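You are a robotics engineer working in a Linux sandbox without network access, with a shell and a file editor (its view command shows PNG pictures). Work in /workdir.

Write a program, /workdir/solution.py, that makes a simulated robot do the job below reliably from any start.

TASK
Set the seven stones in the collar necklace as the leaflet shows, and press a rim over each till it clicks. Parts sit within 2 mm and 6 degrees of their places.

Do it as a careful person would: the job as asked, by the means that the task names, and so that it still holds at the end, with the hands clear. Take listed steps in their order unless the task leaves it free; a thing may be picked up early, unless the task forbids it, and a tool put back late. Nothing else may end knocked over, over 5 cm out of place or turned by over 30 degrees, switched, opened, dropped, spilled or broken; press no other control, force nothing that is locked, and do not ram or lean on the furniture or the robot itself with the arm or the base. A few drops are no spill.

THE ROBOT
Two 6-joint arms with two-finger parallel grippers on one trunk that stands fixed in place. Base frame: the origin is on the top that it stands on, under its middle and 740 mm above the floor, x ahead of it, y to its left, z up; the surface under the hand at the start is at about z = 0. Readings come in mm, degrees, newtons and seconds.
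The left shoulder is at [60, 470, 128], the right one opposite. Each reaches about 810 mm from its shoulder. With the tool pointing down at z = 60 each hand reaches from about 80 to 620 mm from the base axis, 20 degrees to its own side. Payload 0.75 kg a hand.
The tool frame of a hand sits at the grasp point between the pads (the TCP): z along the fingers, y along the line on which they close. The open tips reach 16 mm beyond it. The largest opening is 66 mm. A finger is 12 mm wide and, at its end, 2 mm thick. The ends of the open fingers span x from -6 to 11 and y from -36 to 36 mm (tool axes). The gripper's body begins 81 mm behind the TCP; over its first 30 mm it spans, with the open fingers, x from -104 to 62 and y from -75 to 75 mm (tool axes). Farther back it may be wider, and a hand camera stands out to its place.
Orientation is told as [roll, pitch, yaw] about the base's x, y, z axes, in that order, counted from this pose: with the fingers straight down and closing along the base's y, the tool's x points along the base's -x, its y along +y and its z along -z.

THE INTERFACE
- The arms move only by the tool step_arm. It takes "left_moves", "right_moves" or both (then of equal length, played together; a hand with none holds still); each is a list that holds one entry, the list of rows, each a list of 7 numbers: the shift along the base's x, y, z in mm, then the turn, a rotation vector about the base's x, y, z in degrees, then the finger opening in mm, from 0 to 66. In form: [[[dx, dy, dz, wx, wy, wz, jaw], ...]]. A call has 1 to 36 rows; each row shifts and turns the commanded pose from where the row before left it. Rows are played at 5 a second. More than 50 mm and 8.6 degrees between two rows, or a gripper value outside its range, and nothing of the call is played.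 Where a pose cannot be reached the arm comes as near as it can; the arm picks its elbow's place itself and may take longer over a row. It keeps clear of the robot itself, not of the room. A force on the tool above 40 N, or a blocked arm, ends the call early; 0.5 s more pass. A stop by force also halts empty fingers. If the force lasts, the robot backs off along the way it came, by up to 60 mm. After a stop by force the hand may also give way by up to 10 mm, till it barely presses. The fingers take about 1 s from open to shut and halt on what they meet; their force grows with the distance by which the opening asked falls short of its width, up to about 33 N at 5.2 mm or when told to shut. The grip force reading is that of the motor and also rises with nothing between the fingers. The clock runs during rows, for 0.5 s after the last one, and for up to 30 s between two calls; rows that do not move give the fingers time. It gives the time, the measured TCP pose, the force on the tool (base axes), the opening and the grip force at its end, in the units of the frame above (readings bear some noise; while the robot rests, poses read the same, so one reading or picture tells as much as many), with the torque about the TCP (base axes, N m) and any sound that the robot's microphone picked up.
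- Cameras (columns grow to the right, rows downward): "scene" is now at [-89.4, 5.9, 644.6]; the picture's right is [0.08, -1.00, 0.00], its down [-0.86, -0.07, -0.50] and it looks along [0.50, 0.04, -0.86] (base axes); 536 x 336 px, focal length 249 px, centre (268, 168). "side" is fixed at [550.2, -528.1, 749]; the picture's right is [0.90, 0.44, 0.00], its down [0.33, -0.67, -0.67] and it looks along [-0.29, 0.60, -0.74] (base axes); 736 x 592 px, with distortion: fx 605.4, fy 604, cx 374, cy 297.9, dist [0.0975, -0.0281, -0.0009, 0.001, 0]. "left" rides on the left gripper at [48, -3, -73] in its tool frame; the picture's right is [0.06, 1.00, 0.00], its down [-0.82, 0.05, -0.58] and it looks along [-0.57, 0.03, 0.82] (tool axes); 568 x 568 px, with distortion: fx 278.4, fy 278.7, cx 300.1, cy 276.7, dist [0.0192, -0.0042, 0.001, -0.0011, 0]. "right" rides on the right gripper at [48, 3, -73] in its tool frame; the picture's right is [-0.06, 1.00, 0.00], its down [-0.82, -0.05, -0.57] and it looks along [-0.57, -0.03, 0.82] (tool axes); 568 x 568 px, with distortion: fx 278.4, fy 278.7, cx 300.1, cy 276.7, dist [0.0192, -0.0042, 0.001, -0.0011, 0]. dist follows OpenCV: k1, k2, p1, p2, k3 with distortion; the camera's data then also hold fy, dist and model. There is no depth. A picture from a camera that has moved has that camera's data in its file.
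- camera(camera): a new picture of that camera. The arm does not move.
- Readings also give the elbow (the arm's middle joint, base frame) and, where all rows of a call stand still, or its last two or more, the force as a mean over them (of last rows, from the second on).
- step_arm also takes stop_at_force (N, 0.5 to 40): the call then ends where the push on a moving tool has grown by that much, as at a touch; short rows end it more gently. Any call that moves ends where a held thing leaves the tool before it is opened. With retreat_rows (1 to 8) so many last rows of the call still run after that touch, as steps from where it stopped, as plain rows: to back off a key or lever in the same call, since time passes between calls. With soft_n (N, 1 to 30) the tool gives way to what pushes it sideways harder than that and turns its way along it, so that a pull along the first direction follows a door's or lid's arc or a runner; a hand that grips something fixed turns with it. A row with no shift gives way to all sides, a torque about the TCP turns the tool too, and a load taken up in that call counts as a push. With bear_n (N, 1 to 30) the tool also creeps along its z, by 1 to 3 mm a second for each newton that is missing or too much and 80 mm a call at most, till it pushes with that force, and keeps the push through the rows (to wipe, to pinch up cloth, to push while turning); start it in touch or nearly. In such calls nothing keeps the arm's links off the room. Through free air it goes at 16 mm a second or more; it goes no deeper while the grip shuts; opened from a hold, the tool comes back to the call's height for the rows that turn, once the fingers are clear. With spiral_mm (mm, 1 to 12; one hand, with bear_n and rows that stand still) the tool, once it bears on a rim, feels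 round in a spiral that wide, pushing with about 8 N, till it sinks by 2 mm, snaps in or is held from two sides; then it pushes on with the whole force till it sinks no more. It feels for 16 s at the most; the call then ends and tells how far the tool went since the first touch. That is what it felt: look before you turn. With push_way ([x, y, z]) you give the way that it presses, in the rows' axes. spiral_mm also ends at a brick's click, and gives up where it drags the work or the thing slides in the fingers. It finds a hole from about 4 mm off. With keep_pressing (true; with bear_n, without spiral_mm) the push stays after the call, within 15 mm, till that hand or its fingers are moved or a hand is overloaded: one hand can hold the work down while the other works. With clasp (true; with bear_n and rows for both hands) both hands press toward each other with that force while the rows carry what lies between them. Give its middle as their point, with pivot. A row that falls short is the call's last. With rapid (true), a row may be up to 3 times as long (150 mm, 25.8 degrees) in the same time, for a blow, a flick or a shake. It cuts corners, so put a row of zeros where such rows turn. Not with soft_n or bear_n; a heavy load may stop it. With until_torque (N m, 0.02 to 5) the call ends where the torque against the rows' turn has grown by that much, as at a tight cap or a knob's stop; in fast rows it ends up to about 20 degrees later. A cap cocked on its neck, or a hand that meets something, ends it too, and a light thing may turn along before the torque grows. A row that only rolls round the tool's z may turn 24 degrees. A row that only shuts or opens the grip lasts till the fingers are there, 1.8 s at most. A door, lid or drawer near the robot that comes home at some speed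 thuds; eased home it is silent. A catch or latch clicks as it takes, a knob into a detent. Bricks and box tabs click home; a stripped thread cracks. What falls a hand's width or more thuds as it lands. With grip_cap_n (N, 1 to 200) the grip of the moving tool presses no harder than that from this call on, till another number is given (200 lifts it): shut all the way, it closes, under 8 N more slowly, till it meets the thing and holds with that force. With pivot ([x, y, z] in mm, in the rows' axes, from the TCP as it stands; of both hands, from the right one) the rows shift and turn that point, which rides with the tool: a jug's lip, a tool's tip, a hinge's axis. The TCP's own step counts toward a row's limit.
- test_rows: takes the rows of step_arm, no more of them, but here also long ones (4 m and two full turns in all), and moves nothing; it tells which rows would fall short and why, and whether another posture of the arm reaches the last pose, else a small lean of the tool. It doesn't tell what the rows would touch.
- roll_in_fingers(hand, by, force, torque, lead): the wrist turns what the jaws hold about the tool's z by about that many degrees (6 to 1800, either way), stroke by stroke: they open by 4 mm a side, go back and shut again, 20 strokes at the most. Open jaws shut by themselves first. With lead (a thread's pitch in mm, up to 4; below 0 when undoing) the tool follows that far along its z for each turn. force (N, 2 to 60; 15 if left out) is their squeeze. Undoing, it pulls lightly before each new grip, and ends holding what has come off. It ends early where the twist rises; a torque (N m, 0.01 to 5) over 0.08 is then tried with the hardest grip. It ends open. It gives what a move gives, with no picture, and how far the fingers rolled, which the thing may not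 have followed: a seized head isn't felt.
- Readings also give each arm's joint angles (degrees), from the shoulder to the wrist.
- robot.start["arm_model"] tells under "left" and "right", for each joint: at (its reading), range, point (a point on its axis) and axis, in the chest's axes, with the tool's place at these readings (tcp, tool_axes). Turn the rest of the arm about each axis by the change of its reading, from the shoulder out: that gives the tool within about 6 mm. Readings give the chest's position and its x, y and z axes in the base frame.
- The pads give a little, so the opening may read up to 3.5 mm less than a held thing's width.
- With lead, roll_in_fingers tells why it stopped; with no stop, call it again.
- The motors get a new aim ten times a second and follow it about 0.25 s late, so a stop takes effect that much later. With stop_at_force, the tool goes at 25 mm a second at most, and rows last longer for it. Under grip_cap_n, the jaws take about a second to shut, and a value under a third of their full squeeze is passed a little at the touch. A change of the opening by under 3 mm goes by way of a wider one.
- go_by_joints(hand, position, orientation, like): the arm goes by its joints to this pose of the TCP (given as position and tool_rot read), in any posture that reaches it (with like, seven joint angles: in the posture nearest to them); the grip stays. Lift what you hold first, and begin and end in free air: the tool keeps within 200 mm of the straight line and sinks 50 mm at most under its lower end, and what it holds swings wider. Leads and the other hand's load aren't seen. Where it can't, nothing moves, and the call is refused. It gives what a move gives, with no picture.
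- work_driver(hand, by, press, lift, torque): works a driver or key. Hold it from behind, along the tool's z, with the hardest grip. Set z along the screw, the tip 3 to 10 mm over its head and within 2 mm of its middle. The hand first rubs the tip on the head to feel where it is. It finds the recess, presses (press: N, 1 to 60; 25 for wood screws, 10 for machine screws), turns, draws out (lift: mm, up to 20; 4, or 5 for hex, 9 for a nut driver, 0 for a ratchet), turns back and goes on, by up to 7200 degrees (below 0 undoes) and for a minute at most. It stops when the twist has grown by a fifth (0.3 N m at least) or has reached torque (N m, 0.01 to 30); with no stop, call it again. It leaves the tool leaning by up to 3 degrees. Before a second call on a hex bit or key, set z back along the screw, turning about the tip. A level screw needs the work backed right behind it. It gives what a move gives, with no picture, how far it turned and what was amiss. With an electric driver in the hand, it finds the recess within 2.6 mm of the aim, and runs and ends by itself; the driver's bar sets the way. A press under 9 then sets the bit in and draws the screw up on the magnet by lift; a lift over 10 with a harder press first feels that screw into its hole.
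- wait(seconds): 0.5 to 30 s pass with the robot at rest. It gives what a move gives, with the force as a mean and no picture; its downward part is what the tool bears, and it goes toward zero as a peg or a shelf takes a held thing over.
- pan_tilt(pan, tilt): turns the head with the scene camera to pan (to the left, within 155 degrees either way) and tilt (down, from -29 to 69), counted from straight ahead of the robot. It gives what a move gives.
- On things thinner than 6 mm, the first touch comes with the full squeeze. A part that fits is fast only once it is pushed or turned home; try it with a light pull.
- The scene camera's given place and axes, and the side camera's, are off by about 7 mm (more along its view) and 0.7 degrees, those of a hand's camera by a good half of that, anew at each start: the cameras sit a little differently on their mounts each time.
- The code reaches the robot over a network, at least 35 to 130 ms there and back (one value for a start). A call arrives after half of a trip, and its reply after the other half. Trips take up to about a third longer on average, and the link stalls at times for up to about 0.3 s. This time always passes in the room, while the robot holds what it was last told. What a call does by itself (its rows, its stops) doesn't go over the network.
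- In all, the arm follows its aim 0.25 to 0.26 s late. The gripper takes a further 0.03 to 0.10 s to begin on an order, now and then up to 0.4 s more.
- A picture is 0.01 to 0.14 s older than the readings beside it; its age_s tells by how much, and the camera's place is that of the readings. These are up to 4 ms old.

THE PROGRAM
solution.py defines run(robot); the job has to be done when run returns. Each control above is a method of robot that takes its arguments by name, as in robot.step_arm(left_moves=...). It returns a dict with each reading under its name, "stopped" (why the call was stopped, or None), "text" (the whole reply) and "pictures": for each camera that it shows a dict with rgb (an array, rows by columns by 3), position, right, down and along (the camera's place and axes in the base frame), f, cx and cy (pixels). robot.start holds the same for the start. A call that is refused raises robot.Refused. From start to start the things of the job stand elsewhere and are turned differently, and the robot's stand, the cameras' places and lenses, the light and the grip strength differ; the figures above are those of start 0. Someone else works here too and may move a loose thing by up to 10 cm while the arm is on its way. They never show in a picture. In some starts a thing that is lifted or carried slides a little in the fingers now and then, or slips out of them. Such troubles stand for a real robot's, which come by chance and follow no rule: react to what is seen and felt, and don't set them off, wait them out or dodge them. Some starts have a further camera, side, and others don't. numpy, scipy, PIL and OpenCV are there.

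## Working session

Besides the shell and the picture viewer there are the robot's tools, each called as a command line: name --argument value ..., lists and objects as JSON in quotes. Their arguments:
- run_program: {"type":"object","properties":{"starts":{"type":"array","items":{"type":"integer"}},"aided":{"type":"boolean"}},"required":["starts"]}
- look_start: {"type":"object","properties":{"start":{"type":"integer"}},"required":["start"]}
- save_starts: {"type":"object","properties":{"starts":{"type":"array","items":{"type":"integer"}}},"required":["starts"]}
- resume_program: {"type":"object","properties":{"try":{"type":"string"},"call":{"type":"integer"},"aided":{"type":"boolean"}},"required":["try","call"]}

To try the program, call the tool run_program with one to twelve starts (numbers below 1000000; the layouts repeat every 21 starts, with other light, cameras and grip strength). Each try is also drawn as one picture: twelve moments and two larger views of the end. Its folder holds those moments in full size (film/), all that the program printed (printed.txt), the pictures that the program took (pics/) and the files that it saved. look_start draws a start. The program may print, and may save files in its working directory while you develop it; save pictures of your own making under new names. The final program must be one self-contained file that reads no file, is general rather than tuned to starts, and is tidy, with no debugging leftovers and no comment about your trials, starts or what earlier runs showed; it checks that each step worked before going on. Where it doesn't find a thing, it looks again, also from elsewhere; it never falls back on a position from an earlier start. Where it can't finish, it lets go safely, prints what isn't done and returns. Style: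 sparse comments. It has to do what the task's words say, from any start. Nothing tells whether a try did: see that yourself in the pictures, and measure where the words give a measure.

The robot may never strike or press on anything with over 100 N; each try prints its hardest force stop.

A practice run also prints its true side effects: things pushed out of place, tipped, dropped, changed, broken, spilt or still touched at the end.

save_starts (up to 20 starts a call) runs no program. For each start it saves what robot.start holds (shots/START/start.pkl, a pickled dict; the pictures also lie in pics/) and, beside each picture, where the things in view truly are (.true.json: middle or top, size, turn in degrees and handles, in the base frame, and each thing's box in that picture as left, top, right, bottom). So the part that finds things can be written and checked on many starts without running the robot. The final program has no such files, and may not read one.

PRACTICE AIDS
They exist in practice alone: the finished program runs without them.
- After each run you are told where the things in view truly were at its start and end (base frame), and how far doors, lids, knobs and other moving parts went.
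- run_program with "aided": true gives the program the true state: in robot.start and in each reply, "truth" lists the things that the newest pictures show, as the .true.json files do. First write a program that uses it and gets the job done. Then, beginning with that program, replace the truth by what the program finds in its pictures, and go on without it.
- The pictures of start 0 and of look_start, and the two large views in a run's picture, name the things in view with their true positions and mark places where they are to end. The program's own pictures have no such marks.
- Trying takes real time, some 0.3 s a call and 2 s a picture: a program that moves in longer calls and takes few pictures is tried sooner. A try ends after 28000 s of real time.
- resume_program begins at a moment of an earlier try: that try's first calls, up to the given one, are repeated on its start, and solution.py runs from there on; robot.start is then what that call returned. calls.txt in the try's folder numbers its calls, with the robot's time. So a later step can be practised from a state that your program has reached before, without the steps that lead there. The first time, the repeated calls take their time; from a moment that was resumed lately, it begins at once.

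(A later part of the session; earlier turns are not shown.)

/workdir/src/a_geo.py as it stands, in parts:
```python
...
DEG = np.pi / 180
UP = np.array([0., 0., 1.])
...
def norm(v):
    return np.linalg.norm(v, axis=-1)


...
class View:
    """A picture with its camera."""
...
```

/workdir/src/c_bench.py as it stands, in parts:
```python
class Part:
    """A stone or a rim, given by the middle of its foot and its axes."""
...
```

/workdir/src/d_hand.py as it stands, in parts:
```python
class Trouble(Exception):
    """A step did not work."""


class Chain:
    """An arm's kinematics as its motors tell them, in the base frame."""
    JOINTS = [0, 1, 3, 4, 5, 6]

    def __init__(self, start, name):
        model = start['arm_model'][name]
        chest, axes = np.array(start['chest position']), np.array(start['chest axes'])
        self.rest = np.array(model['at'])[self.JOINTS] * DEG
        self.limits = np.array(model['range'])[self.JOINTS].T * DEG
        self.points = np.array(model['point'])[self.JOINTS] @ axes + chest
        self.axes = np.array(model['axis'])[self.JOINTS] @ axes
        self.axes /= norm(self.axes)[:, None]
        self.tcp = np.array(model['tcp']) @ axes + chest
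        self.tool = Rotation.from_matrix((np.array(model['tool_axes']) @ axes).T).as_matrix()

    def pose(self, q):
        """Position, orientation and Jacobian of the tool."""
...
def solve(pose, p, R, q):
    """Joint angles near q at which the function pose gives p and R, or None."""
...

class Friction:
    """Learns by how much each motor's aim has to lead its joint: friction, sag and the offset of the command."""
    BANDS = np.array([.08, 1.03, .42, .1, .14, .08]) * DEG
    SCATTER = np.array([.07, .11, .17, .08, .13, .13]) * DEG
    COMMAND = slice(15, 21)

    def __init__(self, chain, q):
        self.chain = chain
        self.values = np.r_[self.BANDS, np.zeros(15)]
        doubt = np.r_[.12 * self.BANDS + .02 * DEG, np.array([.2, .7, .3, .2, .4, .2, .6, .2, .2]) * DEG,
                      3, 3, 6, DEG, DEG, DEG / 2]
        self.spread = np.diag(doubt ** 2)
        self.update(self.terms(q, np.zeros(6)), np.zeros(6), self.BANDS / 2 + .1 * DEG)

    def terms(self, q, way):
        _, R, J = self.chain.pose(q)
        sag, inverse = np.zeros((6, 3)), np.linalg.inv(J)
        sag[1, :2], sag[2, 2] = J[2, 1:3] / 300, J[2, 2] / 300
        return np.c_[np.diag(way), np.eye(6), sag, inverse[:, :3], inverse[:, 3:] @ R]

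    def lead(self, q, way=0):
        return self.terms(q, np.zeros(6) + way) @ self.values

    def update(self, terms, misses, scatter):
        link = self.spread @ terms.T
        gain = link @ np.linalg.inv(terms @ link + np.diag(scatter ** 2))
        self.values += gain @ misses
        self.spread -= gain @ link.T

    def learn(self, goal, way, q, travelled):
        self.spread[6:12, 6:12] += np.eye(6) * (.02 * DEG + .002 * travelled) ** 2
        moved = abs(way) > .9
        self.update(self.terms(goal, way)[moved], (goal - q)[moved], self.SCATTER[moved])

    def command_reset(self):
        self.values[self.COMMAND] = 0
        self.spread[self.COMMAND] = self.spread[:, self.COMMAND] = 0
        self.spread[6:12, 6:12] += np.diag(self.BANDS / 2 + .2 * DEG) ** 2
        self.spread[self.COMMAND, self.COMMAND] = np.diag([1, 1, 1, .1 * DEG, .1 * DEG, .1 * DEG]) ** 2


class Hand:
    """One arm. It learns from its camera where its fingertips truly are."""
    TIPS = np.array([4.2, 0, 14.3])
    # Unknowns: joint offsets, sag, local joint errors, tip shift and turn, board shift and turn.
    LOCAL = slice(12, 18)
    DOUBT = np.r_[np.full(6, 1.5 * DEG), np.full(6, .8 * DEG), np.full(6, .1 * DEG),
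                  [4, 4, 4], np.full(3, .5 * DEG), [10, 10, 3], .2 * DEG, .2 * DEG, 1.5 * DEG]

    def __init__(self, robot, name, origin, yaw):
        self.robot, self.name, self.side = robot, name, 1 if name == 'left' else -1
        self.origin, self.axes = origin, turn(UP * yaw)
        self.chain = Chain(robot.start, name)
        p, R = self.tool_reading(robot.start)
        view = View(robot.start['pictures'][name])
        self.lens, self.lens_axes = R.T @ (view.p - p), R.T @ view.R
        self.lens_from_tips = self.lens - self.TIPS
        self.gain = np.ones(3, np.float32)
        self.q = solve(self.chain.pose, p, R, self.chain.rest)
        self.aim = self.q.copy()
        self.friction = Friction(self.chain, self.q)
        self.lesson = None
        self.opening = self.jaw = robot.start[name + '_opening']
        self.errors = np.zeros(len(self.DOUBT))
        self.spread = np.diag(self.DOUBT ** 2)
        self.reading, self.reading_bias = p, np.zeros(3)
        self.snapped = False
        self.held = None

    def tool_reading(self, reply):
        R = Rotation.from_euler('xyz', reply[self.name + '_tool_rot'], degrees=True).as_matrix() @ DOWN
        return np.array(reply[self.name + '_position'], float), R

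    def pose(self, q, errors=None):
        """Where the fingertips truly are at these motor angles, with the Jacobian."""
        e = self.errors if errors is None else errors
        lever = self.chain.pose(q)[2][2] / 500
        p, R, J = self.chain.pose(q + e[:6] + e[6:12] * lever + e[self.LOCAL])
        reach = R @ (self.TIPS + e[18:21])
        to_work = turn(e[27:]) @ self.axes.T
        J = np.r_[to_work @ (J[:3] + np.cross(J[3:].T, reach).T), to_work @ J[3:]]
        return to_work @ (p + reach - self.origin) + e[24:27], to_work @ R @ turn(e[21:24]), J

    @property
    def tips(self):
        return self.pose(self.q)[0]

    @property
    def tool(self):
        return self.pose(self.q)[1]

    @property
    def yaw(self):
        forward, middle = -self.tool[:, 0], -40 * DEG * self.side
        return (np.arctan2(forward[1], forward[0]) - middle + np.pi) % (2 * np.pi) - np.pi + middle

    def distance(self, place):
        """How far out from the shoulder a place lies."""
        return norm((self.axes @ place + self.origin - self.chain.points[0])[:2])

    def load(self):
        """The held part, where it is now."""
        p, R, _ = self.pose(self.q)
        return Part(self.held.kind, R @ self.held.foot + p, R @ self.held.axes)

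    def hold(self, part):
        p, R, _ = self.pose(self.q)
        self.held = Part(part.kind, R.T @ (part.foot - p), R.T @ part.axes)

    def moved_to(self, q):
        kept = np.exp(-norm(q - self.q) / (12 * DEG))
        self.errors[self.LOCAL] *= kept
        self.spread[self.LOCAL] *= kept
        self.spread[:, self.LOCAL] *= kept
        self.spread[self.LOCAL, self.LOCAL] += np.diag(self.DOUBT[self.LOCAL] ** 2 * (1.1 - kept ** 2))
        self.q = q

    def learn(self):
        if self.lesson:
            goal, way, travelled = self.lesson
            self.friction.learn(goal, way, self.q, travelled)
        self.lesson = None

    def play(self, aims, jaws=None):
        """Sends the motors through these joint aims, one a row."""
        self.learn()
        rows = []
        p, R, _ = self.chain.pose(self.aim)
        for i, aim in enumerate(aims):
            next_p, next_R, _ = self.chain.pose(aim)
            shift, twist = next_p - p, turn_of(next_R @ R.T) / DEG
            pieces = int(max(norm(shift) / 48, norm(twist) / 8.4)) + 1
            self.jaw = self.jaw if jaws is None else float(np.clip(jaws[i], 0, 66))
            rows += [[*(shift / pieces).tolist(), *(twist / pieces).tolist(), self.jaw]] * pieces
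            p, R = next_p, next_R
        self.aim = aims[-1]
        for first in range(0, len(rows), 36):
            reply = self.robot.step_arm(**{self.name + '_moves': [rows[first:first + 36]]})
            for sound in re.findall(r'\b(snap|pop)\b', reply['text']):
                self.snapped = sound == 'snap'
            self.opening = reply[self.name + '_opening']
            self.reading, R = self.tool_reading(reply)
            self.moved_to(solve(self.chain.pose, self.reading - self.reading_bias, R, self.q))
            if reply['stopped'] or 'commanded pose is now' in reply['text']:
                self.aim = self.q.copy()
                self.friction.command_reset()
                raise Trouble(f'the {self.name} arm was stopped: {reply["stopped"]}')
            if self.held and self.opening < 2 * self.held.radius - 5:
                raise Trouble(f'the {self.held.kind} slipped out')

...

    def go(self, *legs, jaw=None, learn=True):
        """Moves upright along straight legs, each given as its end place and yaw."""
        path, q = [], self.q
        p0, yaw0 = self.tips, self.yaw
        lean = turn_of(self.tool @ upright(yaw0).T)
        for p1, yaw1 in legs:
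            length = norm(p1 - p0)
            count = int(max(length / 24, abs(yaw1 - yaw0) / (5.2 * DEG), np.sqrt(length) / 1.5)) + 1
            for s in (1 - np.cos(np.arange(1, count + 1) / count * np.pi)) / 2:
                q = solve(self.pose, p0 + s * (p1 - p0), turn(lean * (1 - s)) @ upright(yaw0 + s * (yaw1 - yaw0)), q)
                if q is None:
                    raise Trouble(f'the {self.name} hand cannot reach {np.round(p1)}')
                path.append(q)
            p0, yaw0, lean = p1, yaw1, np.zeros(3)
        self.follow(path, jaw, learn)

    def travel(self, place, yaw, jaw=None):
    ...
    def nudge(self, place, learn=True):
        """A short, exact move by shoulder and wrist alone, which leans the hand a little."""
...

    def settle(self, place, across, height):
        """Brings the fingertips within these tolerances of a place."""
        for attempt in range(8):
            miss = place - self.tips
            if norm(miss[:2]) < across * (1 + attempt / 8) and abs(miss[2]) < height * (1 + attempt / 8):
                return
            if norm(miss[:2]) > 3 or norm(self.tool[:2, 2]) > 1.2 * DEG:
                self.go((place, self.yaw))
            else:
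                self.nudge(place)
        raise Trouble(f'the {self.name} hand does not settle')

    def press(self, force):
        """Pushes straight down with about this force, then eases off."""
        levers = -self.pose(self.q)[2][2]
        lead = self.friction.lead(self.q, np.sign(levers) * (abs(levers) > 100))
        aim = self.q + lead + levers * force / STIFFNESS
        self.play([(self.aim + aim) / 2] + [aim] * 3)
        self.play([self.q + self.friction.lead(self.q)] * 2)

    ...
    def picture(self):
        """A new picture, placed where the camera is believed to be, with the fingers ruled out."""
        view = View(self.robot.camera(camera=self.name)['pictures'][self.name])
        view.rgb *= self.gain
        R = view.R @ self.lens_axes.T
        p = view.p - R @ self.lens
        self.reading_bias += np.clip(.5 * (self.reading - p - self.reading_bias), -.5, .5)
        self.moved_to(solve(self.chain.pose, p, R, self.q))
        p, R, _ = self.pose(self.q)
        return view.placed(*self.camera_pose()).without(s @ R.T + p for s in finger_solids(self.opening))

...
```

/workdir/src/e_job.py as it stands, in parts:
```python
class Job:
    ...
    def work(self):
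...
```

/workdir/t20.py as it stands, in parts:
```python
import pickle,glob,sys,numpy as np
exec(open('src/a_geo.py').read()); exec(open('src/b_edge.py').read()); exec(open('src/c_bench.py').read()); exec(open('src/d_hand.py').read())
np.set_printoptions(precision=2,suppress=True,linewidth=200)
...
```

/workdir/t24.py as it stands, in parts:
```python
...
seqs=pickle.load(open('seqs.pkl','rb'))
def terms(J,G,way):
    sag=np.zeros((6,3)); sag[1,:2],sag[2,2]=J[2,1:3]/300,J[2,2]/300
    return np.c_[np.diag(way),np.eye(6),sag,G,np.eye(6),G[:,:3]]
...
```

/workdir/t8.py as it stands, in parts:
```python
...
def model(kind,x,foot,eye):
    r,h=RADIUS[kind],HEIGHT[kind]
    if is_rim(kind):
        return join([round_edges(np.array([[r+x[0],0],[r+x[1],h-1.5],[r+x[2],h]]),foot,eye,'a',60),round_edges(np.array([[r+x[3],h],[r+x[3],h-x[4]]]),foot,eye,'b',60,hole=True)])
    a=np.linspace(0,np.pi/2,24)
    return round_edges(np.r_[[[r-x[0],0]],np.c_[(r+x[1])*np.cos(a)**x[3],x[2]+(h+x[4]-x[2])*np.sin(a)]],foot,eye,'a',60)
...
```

View /workdir/pics/ih.png

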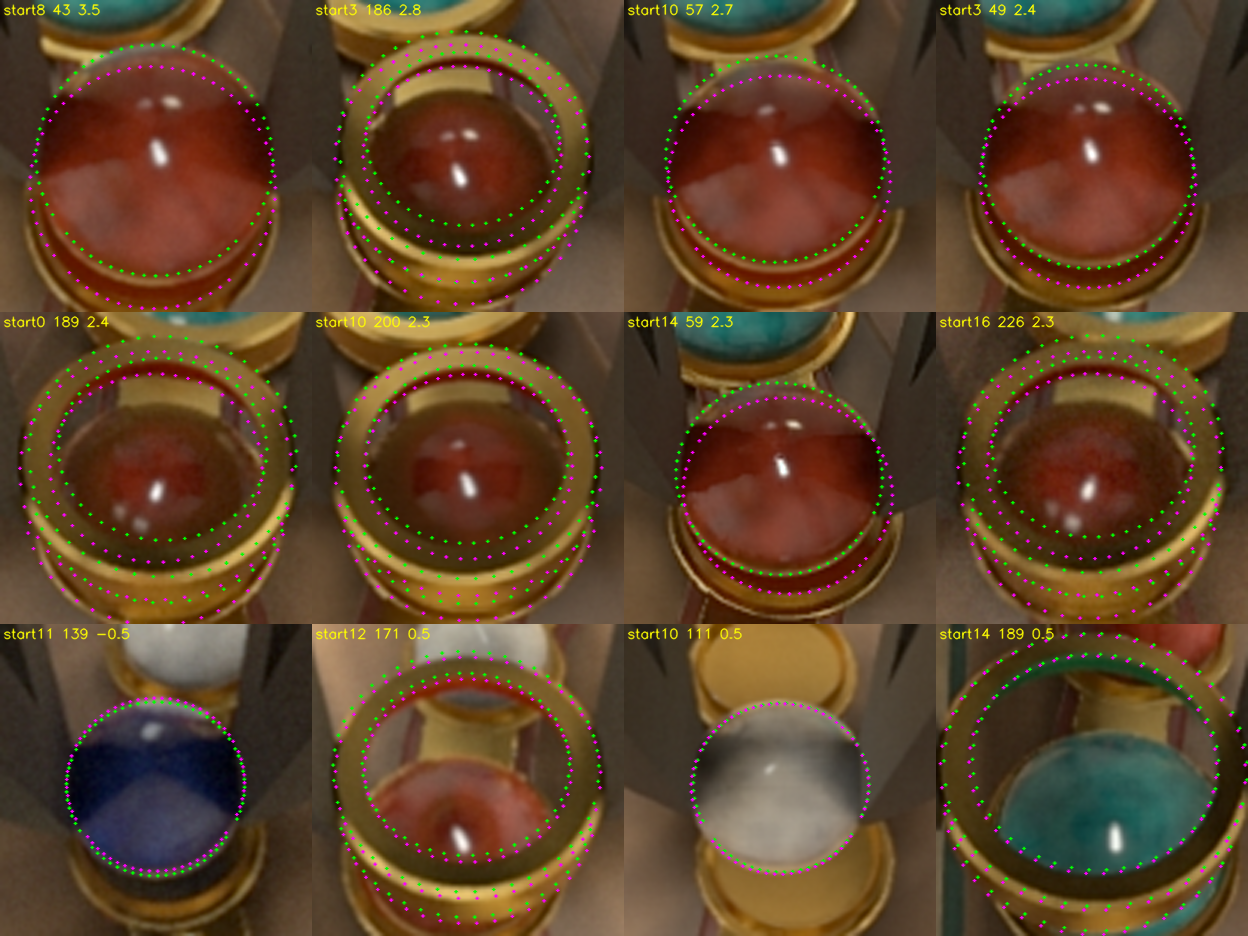

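```bash
cd /workdir && cat > t31.py <<'EOF'
from lib import *
C=pickle.load(open('inhand.pkl','rb'))
for c in C:
    e=c['tool'].T@(c['truth']-c['part']['foot'])
    if abs(e[2])>1.4: print(c['run'],c['n'],c['part']['kind'],e,'grip height %.1f'%(c['tips'][2]-c['part']['foot'][2]))
EOF
python3 t31.py; cat > t32.py <<'EOF'
from t24 import *
def run2(P,detail=False,which=seqs):
    out=[]; ll=0; n=0
    B=np.array([P['b%d'%j] for j in range(6)])*DEG; S=np.array([P['s%d'%j] for j in range(6)])*DEG
    for s,h,(J,G),E in which:
        v=np.r_[B,np.zeros(15)]
        C=np.diag(np.r_[P['db']*B+.02*DEG,np.array([.2,.7,.3,.2,.4,.2,P['dsag'],P['dsag'],P['dsag']])*DEG,3,3,6,DEG,DEG,DEG/2]**2)
        H=terms(J,G,np.zeros(6))[:,:21]; K=C@H.T@np.linalg.inv(H@C@H.T+np.diag((B/2+.1*DEG)**2)); C=C-K@H@C
        for d in E:
            if not d['learn']: continue
            C[6:12,6:12]+=np.eye(6)*(P['l0']*DEG)**2; C[15:18,15:18]+=np.eye(3)*P['lc']**2
            way=d['way'].copy(); mv=d['q']-d['q0']; meant=way!=0
            extra=~meant&(abs(mv)>P['thr']*DEG); way[extra]=np.sign(mv[extra])*P['un']
            H=terms(d['J'],d['G'],way)[:,:21]; inn=d['lead']-d['q']-H@v
            Rm=np.diag(S**2)+d['G'][:,:3]@d['G'][:,:3].T*P['sc']**2; Sg=H@C@H.T+Rm
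            if meant.any():
                Sm=Sg[np.ix_(meant,meant)]; m2=inn[meant]@np.linalg.solve(Sm,inn[meant]); k=meant.sum()
                ll+=-.5*np.linalg.slogdet(Sm/DEG**2)[1]-(6+k)/2*np.log1p(m2/6); n+=k
                out.append((abs(d['J'][2,1]),norm(mv)/DEG,d['J'][2]@(inn*meant),meant[2]))
            u=meant|extra
            if u.any(): K=C@H[u].T@np.linalg.inv(Sg[np.ix_(u,u)]); v=v+K@inn[u]; C=C-K@H[u]@C
    out=np.array(out)
    if detail:
        print('ll',ll/n)
        for name,m in(('long',out[:,1]>8),('short',(out[:,1]<=8)&(out[:,3]>0)),('nudge',(out[:,3]==0))):
            print('  ',name,[round(float(np.sqrt(np.mean(out[m&(out[:,0]>a)&(out[:,0]<=b),2]**2))),2) for a,b in((0,400),(400,480),(480,530),(530,600))])
    return ll/n
P=pickle.load(open('P.pkl','rb')); P={k:P[k] for k in P if k[0] in 'sb' or k in('l0','lc','un','thr','db','dsag')}; P['lc']=.1; del P['sr']
sub=seqs[::2][::2]+seqs[1::2][1::2]; best=run2(P,which=sub)
for step in(1.6,1.6,1.3,1.3,1.12):
    for k in P:
        for f in(step,1/step):
            if k[0]=='b': f=f**.4
            Q=dict(P); Q[k]*=f; r=run2(Q,which=sub)
            if r>best+1e-4: P,best=Q,r; break
print({k:round(x,3) for k,x in P.items()}); run2(P,True)
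EOF
OMP_NUM_THREADS=1 python3 t32.py
```

```text
010_start0 99 moonstone [0.75 0.13 1.41] grip height 1.3
011_start10 200 medium rim [-0.85 -0.16  1.52] grip height 2.8
011_start8 301 small rim [-0.95 -0.57  3.6 ] grip height 2.5
011_start8 303 small rim [-1.34 -0.59  3.81] grip height 2.5
012_start16 175 lapis [-0.21  0.07  1.76] grip height 2.9
012_start2 231 medium rim [-0.41  0.23  3.38] grip height 2.4
012_start2 233 medium rim [ 0.07 -0.14  3.11] grip height 2.4
012_start2 330 small rim [ 0.5  -0.42 -1.48] grip height 3.2
012_start2 355 small rim [-0.86 -0.01 -1.98] grip height 4.2
012_start2 357 small rim [-0.41  0.4  -1.41] grip height 4.2
012_start4 217 small rim [-0.51 -0.15  3.52] grip height 3.0
012_start7 133 moonstone [ 1.08 -0.06  1.84] grip height 1.9
012_start7 148 moonstone [-0.6  -0.29  1.75] grip height 3.6
012_start7 251 medium rim [ 0.07 -0.5   1.46] grip height 2.1
{'s0': 0.011, 's1': 0.095, 's2': 0.035, 's3': 0.088, 's4': 0.084, 's5': 0.116, 'sc': 0.557, 'l0': 0.005, 'lc': 0.13, 'un': 0.101, 'b0': 0.107, 'b1': 1.128, 'b2': 0.387, 'b3': 0.075, 'b4': 0.188, 'b5': 0.08, 'db': 0.042, 'dsag': 2.326, 'thr': 0.081}
ll 1.293546752933673
   long [2.03, 1.64, 2.11, 2.46]
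   short [0.82, 1.09, 1.71, 2.25]
   nudge [0.99, 0.96, 1.27, 1.96]
```

```bash
cd /workdir && cat > t33.py <<'EOF'
from t24 import *
B=np.array([.1,1.1,.39,.08,.18,.08])*DEG; S=np.array([.03,.095,.04,.09,.085,.11])*DEG
def run3(m,sd,which=seqs,lc=.13,sc=.55,first=True):
    fin=[]; out=[]; ll=n=0
    for s,h,(J,G),E in which:
        v=m.copy(); C=np.diag(sd**2)
        if first: H=terms(J,G,np.zeros(6))[:,:21]; K=C@H.T@np.linalg.inv(H@C@H.T+np.diag((B/2+.1*DEG)**2)); v=v-K@H@v; C=C-K@H@C
        for i,d in enumerate(E):
            if not d['learn']: continue
            C[15:18,15:18]+=np.eye(3)*lc**2
            way=d['way']; mv=d['q']-d['q0']; meant=way!=0; u=meant|(abs(mv)>.08*DEG)
            H=terms(d['J'],d['G'],way)[:,:21]; inn=d['lead']-d['q']-H@v
            Sg=H@C@H.T+np.diag(S**2)+d['G'][:,:3]@d['G'][:,:3].T*sc**2
            if meant.any():
                Sm=Sg[np.ix_(meant,meant)]; m2=inn[meant]@np.linalg.solve(Sm,inn[meant]); k=meant.sum()
                ll+=-.5*np.linalg.slogdet(Sm/DEG**2)[1]-(6+k)/2*np.log1p(m2/6); n+=k
                out.append((abs(d['J'][2,1]),norm(mv)/DEG,d['J'][2]@(inn*meant),meant[2],i))
            if u.any(): K=C@H[u].T@np.linalg.inv(Sg[np.ix_(u,u)]); v=v+K@inn[u]; C=C-K@H[u]@C
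        fin.append((v,np.diag(C)))
    out=np.array(out); print('ll %.3f'%(ll/n),[[round(float(np.sqrt(np.mean(out[m&(out[:,0]>a)&(out[:,0]<=b),2]**2))),2) for a,b in((0,480),(480,530),(530,600))] for m in(out[:,1]>8,(out[:,1]<=8)&(out[:,3]>0),out[:,3]==0)],'first',[round(float(np.sqrt(np.mean(out[out[:,4]==i,2]**2))),1) for i in range(6)])
    return np.array([f[0] for f in fin]),np.array([f[1] for f in fin])
U=np.r_[np.full(15,DEG),1,1,1,DEG,DEG,DEG]
m=np.r_[B,np.zeros(15)]; sd=np.r_[.05*B+.02*DEG,np.array([.2,.7,.3,.2,.4,.2,2,2,2])*DEG,3,3,6,DEG,DEG,DEG/2]
for it in range(8):
    F,V=run3(m,sd); keep=np.ones(21); keep[[6,9,11,15,16,18,19,20]]=0; m=F.mean(0)*keep; sd=np.sqrt(((F-m)**2).mean(0)+V.mean(0))
print(m/U); print(sd/U); print(F[::2].mean(0)/U); print(F[1::2].mean(0)/U)
EOF
OMP_NUM_THREADS=1 python3 t33.py
```

```text
ll 1.286 [[1.86, 2.14, 2.46], [1.01, 1.77, 2.27], [0.96, 1.27, 1.97]] first [3.8, 4.4, 5.2, 1.4, 2.0, 1.9]
ll 1.313 [[1.06, 1.66, 2.24], [0.97, 1.7, 2.21], [1.0, 1.26, 1.96]] first [1.7, 2.3, 2.0, 0.9, 1.5, 2.1]
ll 1.316 [[1.04, 1.6, 2.21], [0.97, 1.69, 2.19], [1.02, 1.26, 1.96]] first [1.4, 2.3, 1.9, 0.9, 1.6, 2.1]
ll 1.318 [[1.03, 1.58, 2.2], [0.97, 1.68, 2.19], [1.02, 1.25, 1.96]] first [1.3, 2.2, 1.8, 0.9, 1.6, 2.1]
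ll 1.319 [[1.02, 1.57, 2.19], [0.97, 1.68, 2.18], [1.03, 1.25, 1.96]] first [1.2, 2.2, 1.7, 0.9, 1.6, 2.2]
ll 1.319 [[1.02, 1.56, 2.18], [0.97, 1.68, 2.18], [1.03, 1.25, 1.96]] first [1.2, 2.2, 1.7, 0.9, 1.6, 2.2]
ll 1.320 [[1.02, 1.56, 2.17], [0.97, 1.67, 2.18], [1.03, 1.25, 1.96]] first [1.2, 2.2, 1.7, 0.9, 1.6, 2.2]
ll 1.320 [[1.02, 1.56, 2.17], [0.97, 1.67, 2.18], [1.03, 1.25, 1.96]] first [1.3, 2.2, 1.7, 0.9, 1.6, 2.2]
[ 0.11  1.12  0.37  0.08  0.17  0.09 -0.   -1.57 -0.27  0.   -0.06  0.    1.31 -2.45  0.06  0.    0.   -7.83  0.    0.   -0.  ]
[0.02 0.06 0.04 0.01 0.03 0.02 0.04 0.18 0.08 0.02 0.07 0.06 0.14 0.26 0.08 1.37 1.5  2.73 0.94 0.77 0.06]
[ 0.1   1.12  0.37  0.08  0.17  0.09 -0.01 -1.59 -0.26  0.01 -0.07  0.02  1.3  -2.46  0.06  0.37 -0.54 -5.8  -0.71  0.73 -0.02]
[ 0.11  1.12  0.37  0.08  0.17  0.09 -0.01 -1.56 -0.27  0.01 -0.05  0.02  1.32 -2.45  0.06  0.86  1.27 -9.87  1.08  0.79  0.02]
```

```bash
cd /workdir && cp -r src src_v1 && python3 - <<'EOF'
import re
p='src/d_hand.py'; s=open(p).read()
a=s.index('class Friction:'); b=s.index('class Hand:')
s=s[:a]+'''class Friction:
    """Learns by how much each motor's aim has to lead its joint."""
    # Unknowns: dead bands, sag of the joints, sag of the shoulder by reach, offset of the commanded pose.
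    BANDS = np.array([.11, 1.12, .37, .08, .17, .09]) * DEG
    TYPICAL = np.r_[BANDS, np.array([0, -1.57, -.27, 0, -.06, 0, 1.31, -2.45]) * DEG, 0, 0, -8, 0, 0, 0]
    DOUBT = np.r_[.07 * BANDS + .02 * DEG, np.array([.06, .25, .12, .04, .1, .08, .2, .35]) * DEG,
                  2, 2, 4, DEG, DEG, .2 * DEG]
    SCATTER = np.array([.03, .1, .04, .09, .09, .11]) * DEG
    COMMAND, COMMAND_SHIFT = slice(14, 20), slice(14, 17)

    def __init__(self, chain, q):
        self.chain = chain
        self.values, self.spread = self.TYPICAL.copy(), np.diag(self.DOUBT ** 2)
        self.update(self.terms(q, 0), -self.lead(q), np.diag(self.BANDS / 2 + .1 * DEG) ** 2)

    def terms(self, q, way):
        _, R, J = self.chain.pose(q)
        sag, inverse = np.zeros((6, 2)), np.linalg.inv(J)
        sag[1] = J[2, 1:3] / 300
        return np.c_[np.eye(6) * way, np.eye(6), sag, inverse[:, :3], inverse[:, 3:] @ R]

    def lead(self, q, way=0):
        return self.terms(q, way) @ self.values

    def update(self, terms, misses, noise):
        link = self.spread @ terms.T
        surprise = misses @ np.linalg.solve(terms @ link + noise, misses)
        gain = link @ np.linalg.inv((terms @ link + noise) * max(1, surprise / 20))
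        self.values += gain @ misses
        self.spread -= gain @ link.T

    def learn(self, start, goal, way, q):
        self.spread[self.COMMAND_SHIFT, self.COMMAND_SHIFT] += np.eye(3) * .15 ** 2
        moved = (abs(way) > .9) | (abs(q - start) > .08 * DEG)
        terms = self.terms(goal, way)[moved]
        jitter = .55 * terms[:, self.COMMAND_SHIFT]
        self.update(terms, (goal - q)[moved], np.diag(self.SCATTER[moved] ** 2) + jitter @ jitter.T)

    def command_reset(self):
        self.values[self.COMMAND] = self.spread[self.COMMAND] = self.spread[:, self.COMMAND] = 0
        self.spread[6:12, 6:12] += np.diag(self.DOUBT[6:12] ** 2)
        self.spread[self.COMMAND, self.COMMAND] = np.diag(self.DOUBT[self.COMMAND] / 3) ** 2


'''+s[b:]
s=s.replace('''        self.limits = np.array(model['range'])[self.JOINTS].T * DEG
''','')
s=s.replace('''        self.held = Part(part.kind, R.T @ (part.foot - p), R.T @ part.axes)
''','''        self.held, self.clicked = Part(part.kind, R.T @ (part.foot - p), R.T @ part.axes), False
''')
s=s.replace('self.snapped = False\n        self.held = None','self.held, self.clicked = None, False')
s=s.replace('''            goal, way, travelled = self.lesson
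            self.friction.learn(goal, way, self.q, travelled)
        self.lesson = None
''','''            self.friction.learn(*self.lesson, self.q)
        self.lesson = None

    def listen(self, reply):
        for sound in re.findall(r'\\b(snap|pop)\\b', reply['text']):
            self.clicked = sound == 'snap'
        return reply
''')
a=s.index("            reply = self.robot.step_arm("); b=s.index("    def go(self")
s=s[:a]+'''            reply = self.listen(self.robot.step_arm(**{self.name + '_moves': [rows[first:first + 36]]}))
            self.opening = reply[self.name + '_opening']
            self.reading, R = self.tool_reading(reply)
            self.moved_to(solve(self.chain.pose, self.reading - self.reading_bias, R, self.q))
            stopped = reply['stopped'] or 'commanded pose is now' in reply['text']
            if stopped:
                self.aim = self.q.copy()
                self.friction.command_reset()
            if self.held and (self.opening < 2 * self.held.radius - 5 or 'left the tool' in reply['text']):
                raise Dropped(self.load())
            if stopped:
                raise Trouble(f'the {self.name} arm was stopped: {reply["stopped"]}')

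    def follow(self, path, jaw=None, learn=True):
        """Leads each joint along the path by its friction, then lets it rest in the middle of its dead band."""
        if self.anchored:
            return
        self.learn()
        start, way, aims = self.q, np.zeros(6), []
        for q, step in zip(path, np.diff([start, *path], axis=0)):
            way = np.clip(way + step / (.02 * DEG), -1, 1)
            aims.append(q + self.friction.lead(q, way))
        aims += [aims[-1]] * 3 + [path[-1] + self.friction.lead(path[-1])]
        self.play(aims, None if jaw is None else [jaw] * len(aims))
        self.lesson = (start, path[-1], way) if learn else None

'''+s[b:]
s=s.replace('def go(self, *legs, jaw=None, learn=True):','def go(self, *legs, jaw=None):').replace('self.follow(path, jaw, learn)\n','self.follow(path, jaw)\n')
s=s.replace('''    def distance(self, place):''','''    @property
    def anchored(self):
        """Whether it holds a rim that has clicked home, and so has to stay where it is."""
        return self.held is not None and self.clicked

    def distance(self, place):''')
a=s.index("    def settle(self, place"); b=s.index("    def press(self")
s=s[:a]+'''    def settle(self, place, across, height):
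        """Brings the fingertips within these tolerances of a place."""
        for slack in np.linspace(1, 3, 10):
            miss = place - self.tips
            level = abs(miss[2]) < height * slack
            if self.anchored or level and norm(miss[:2]) < across * slack:
                return
            if norm(miss[:2]) > 3 or norm(self.tool[:2, 2]) > 1.6 * DEG:
                self.go((place, self.yaw))
            else:
                self.nudge(place - UP * miss[2] * level)
        raise Trouble(f'the {self.name} hand does not settle')

'''+s[b:]
s=s.replace("view = View(self.robot.camera(camera=self.name)['pictures'][self.name])","view = View(self.listen(self.robot.camera(camera=self.name))['pictures'][self.name])")
s=s.replace('''    """A step did not work."""
''','''    """A step did not work."""


class Dropped(Trouble):
    def __init__(self, part):
        super().__init__(f'the {part.kind} slipped out of the fingers')
        self.part = part
''')
open(p,'w').write(s)
EOF
grep -n "snapped" src/*.py | head; sed -n 1,200p runs/012_start4/calls.txt | sed -n 216,221p | cut -c1-200; python3 - <<'EOF'
import pickle
L=pickle.load(open('/workdir/runs/012_start4/log.pkl','rb'))['log']
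for n,k,a,r in L[216:220]: print(n,k,r.get('right_opening'),r.get('right_grip_force'),r.get('right_position'),r['stopped'], len(a.get('right_moves',[[]])[0]))
print(L[216][3]['text'][:600])
EOF
```

```text
src/e_job.py:155:        hand.snapped = False
src/e_job.py:160:                if not hand.snapped:
src/e_job.py:162:            if not hand.snapped:
src/e_job.py:168:        if quality < .35 or norm(seen.foot - bench.seat(i, kind)) > 1.5 or is_rim(kind) and not hand.snapped:
217 camera None None None None 0
218 step_arm 0.0 26.1 [329.0, 11.3, 77.1] stopped in row 9 (right hand): the held thing left the tool; the commanded pose is now the measured one 17
219 step_arm 7.1 0.2 [328.1, 12.8, 78.3] None 5
220 step_arm 65.6 0.0 [327.7, 15.6, 158.9] None 10
taken
```

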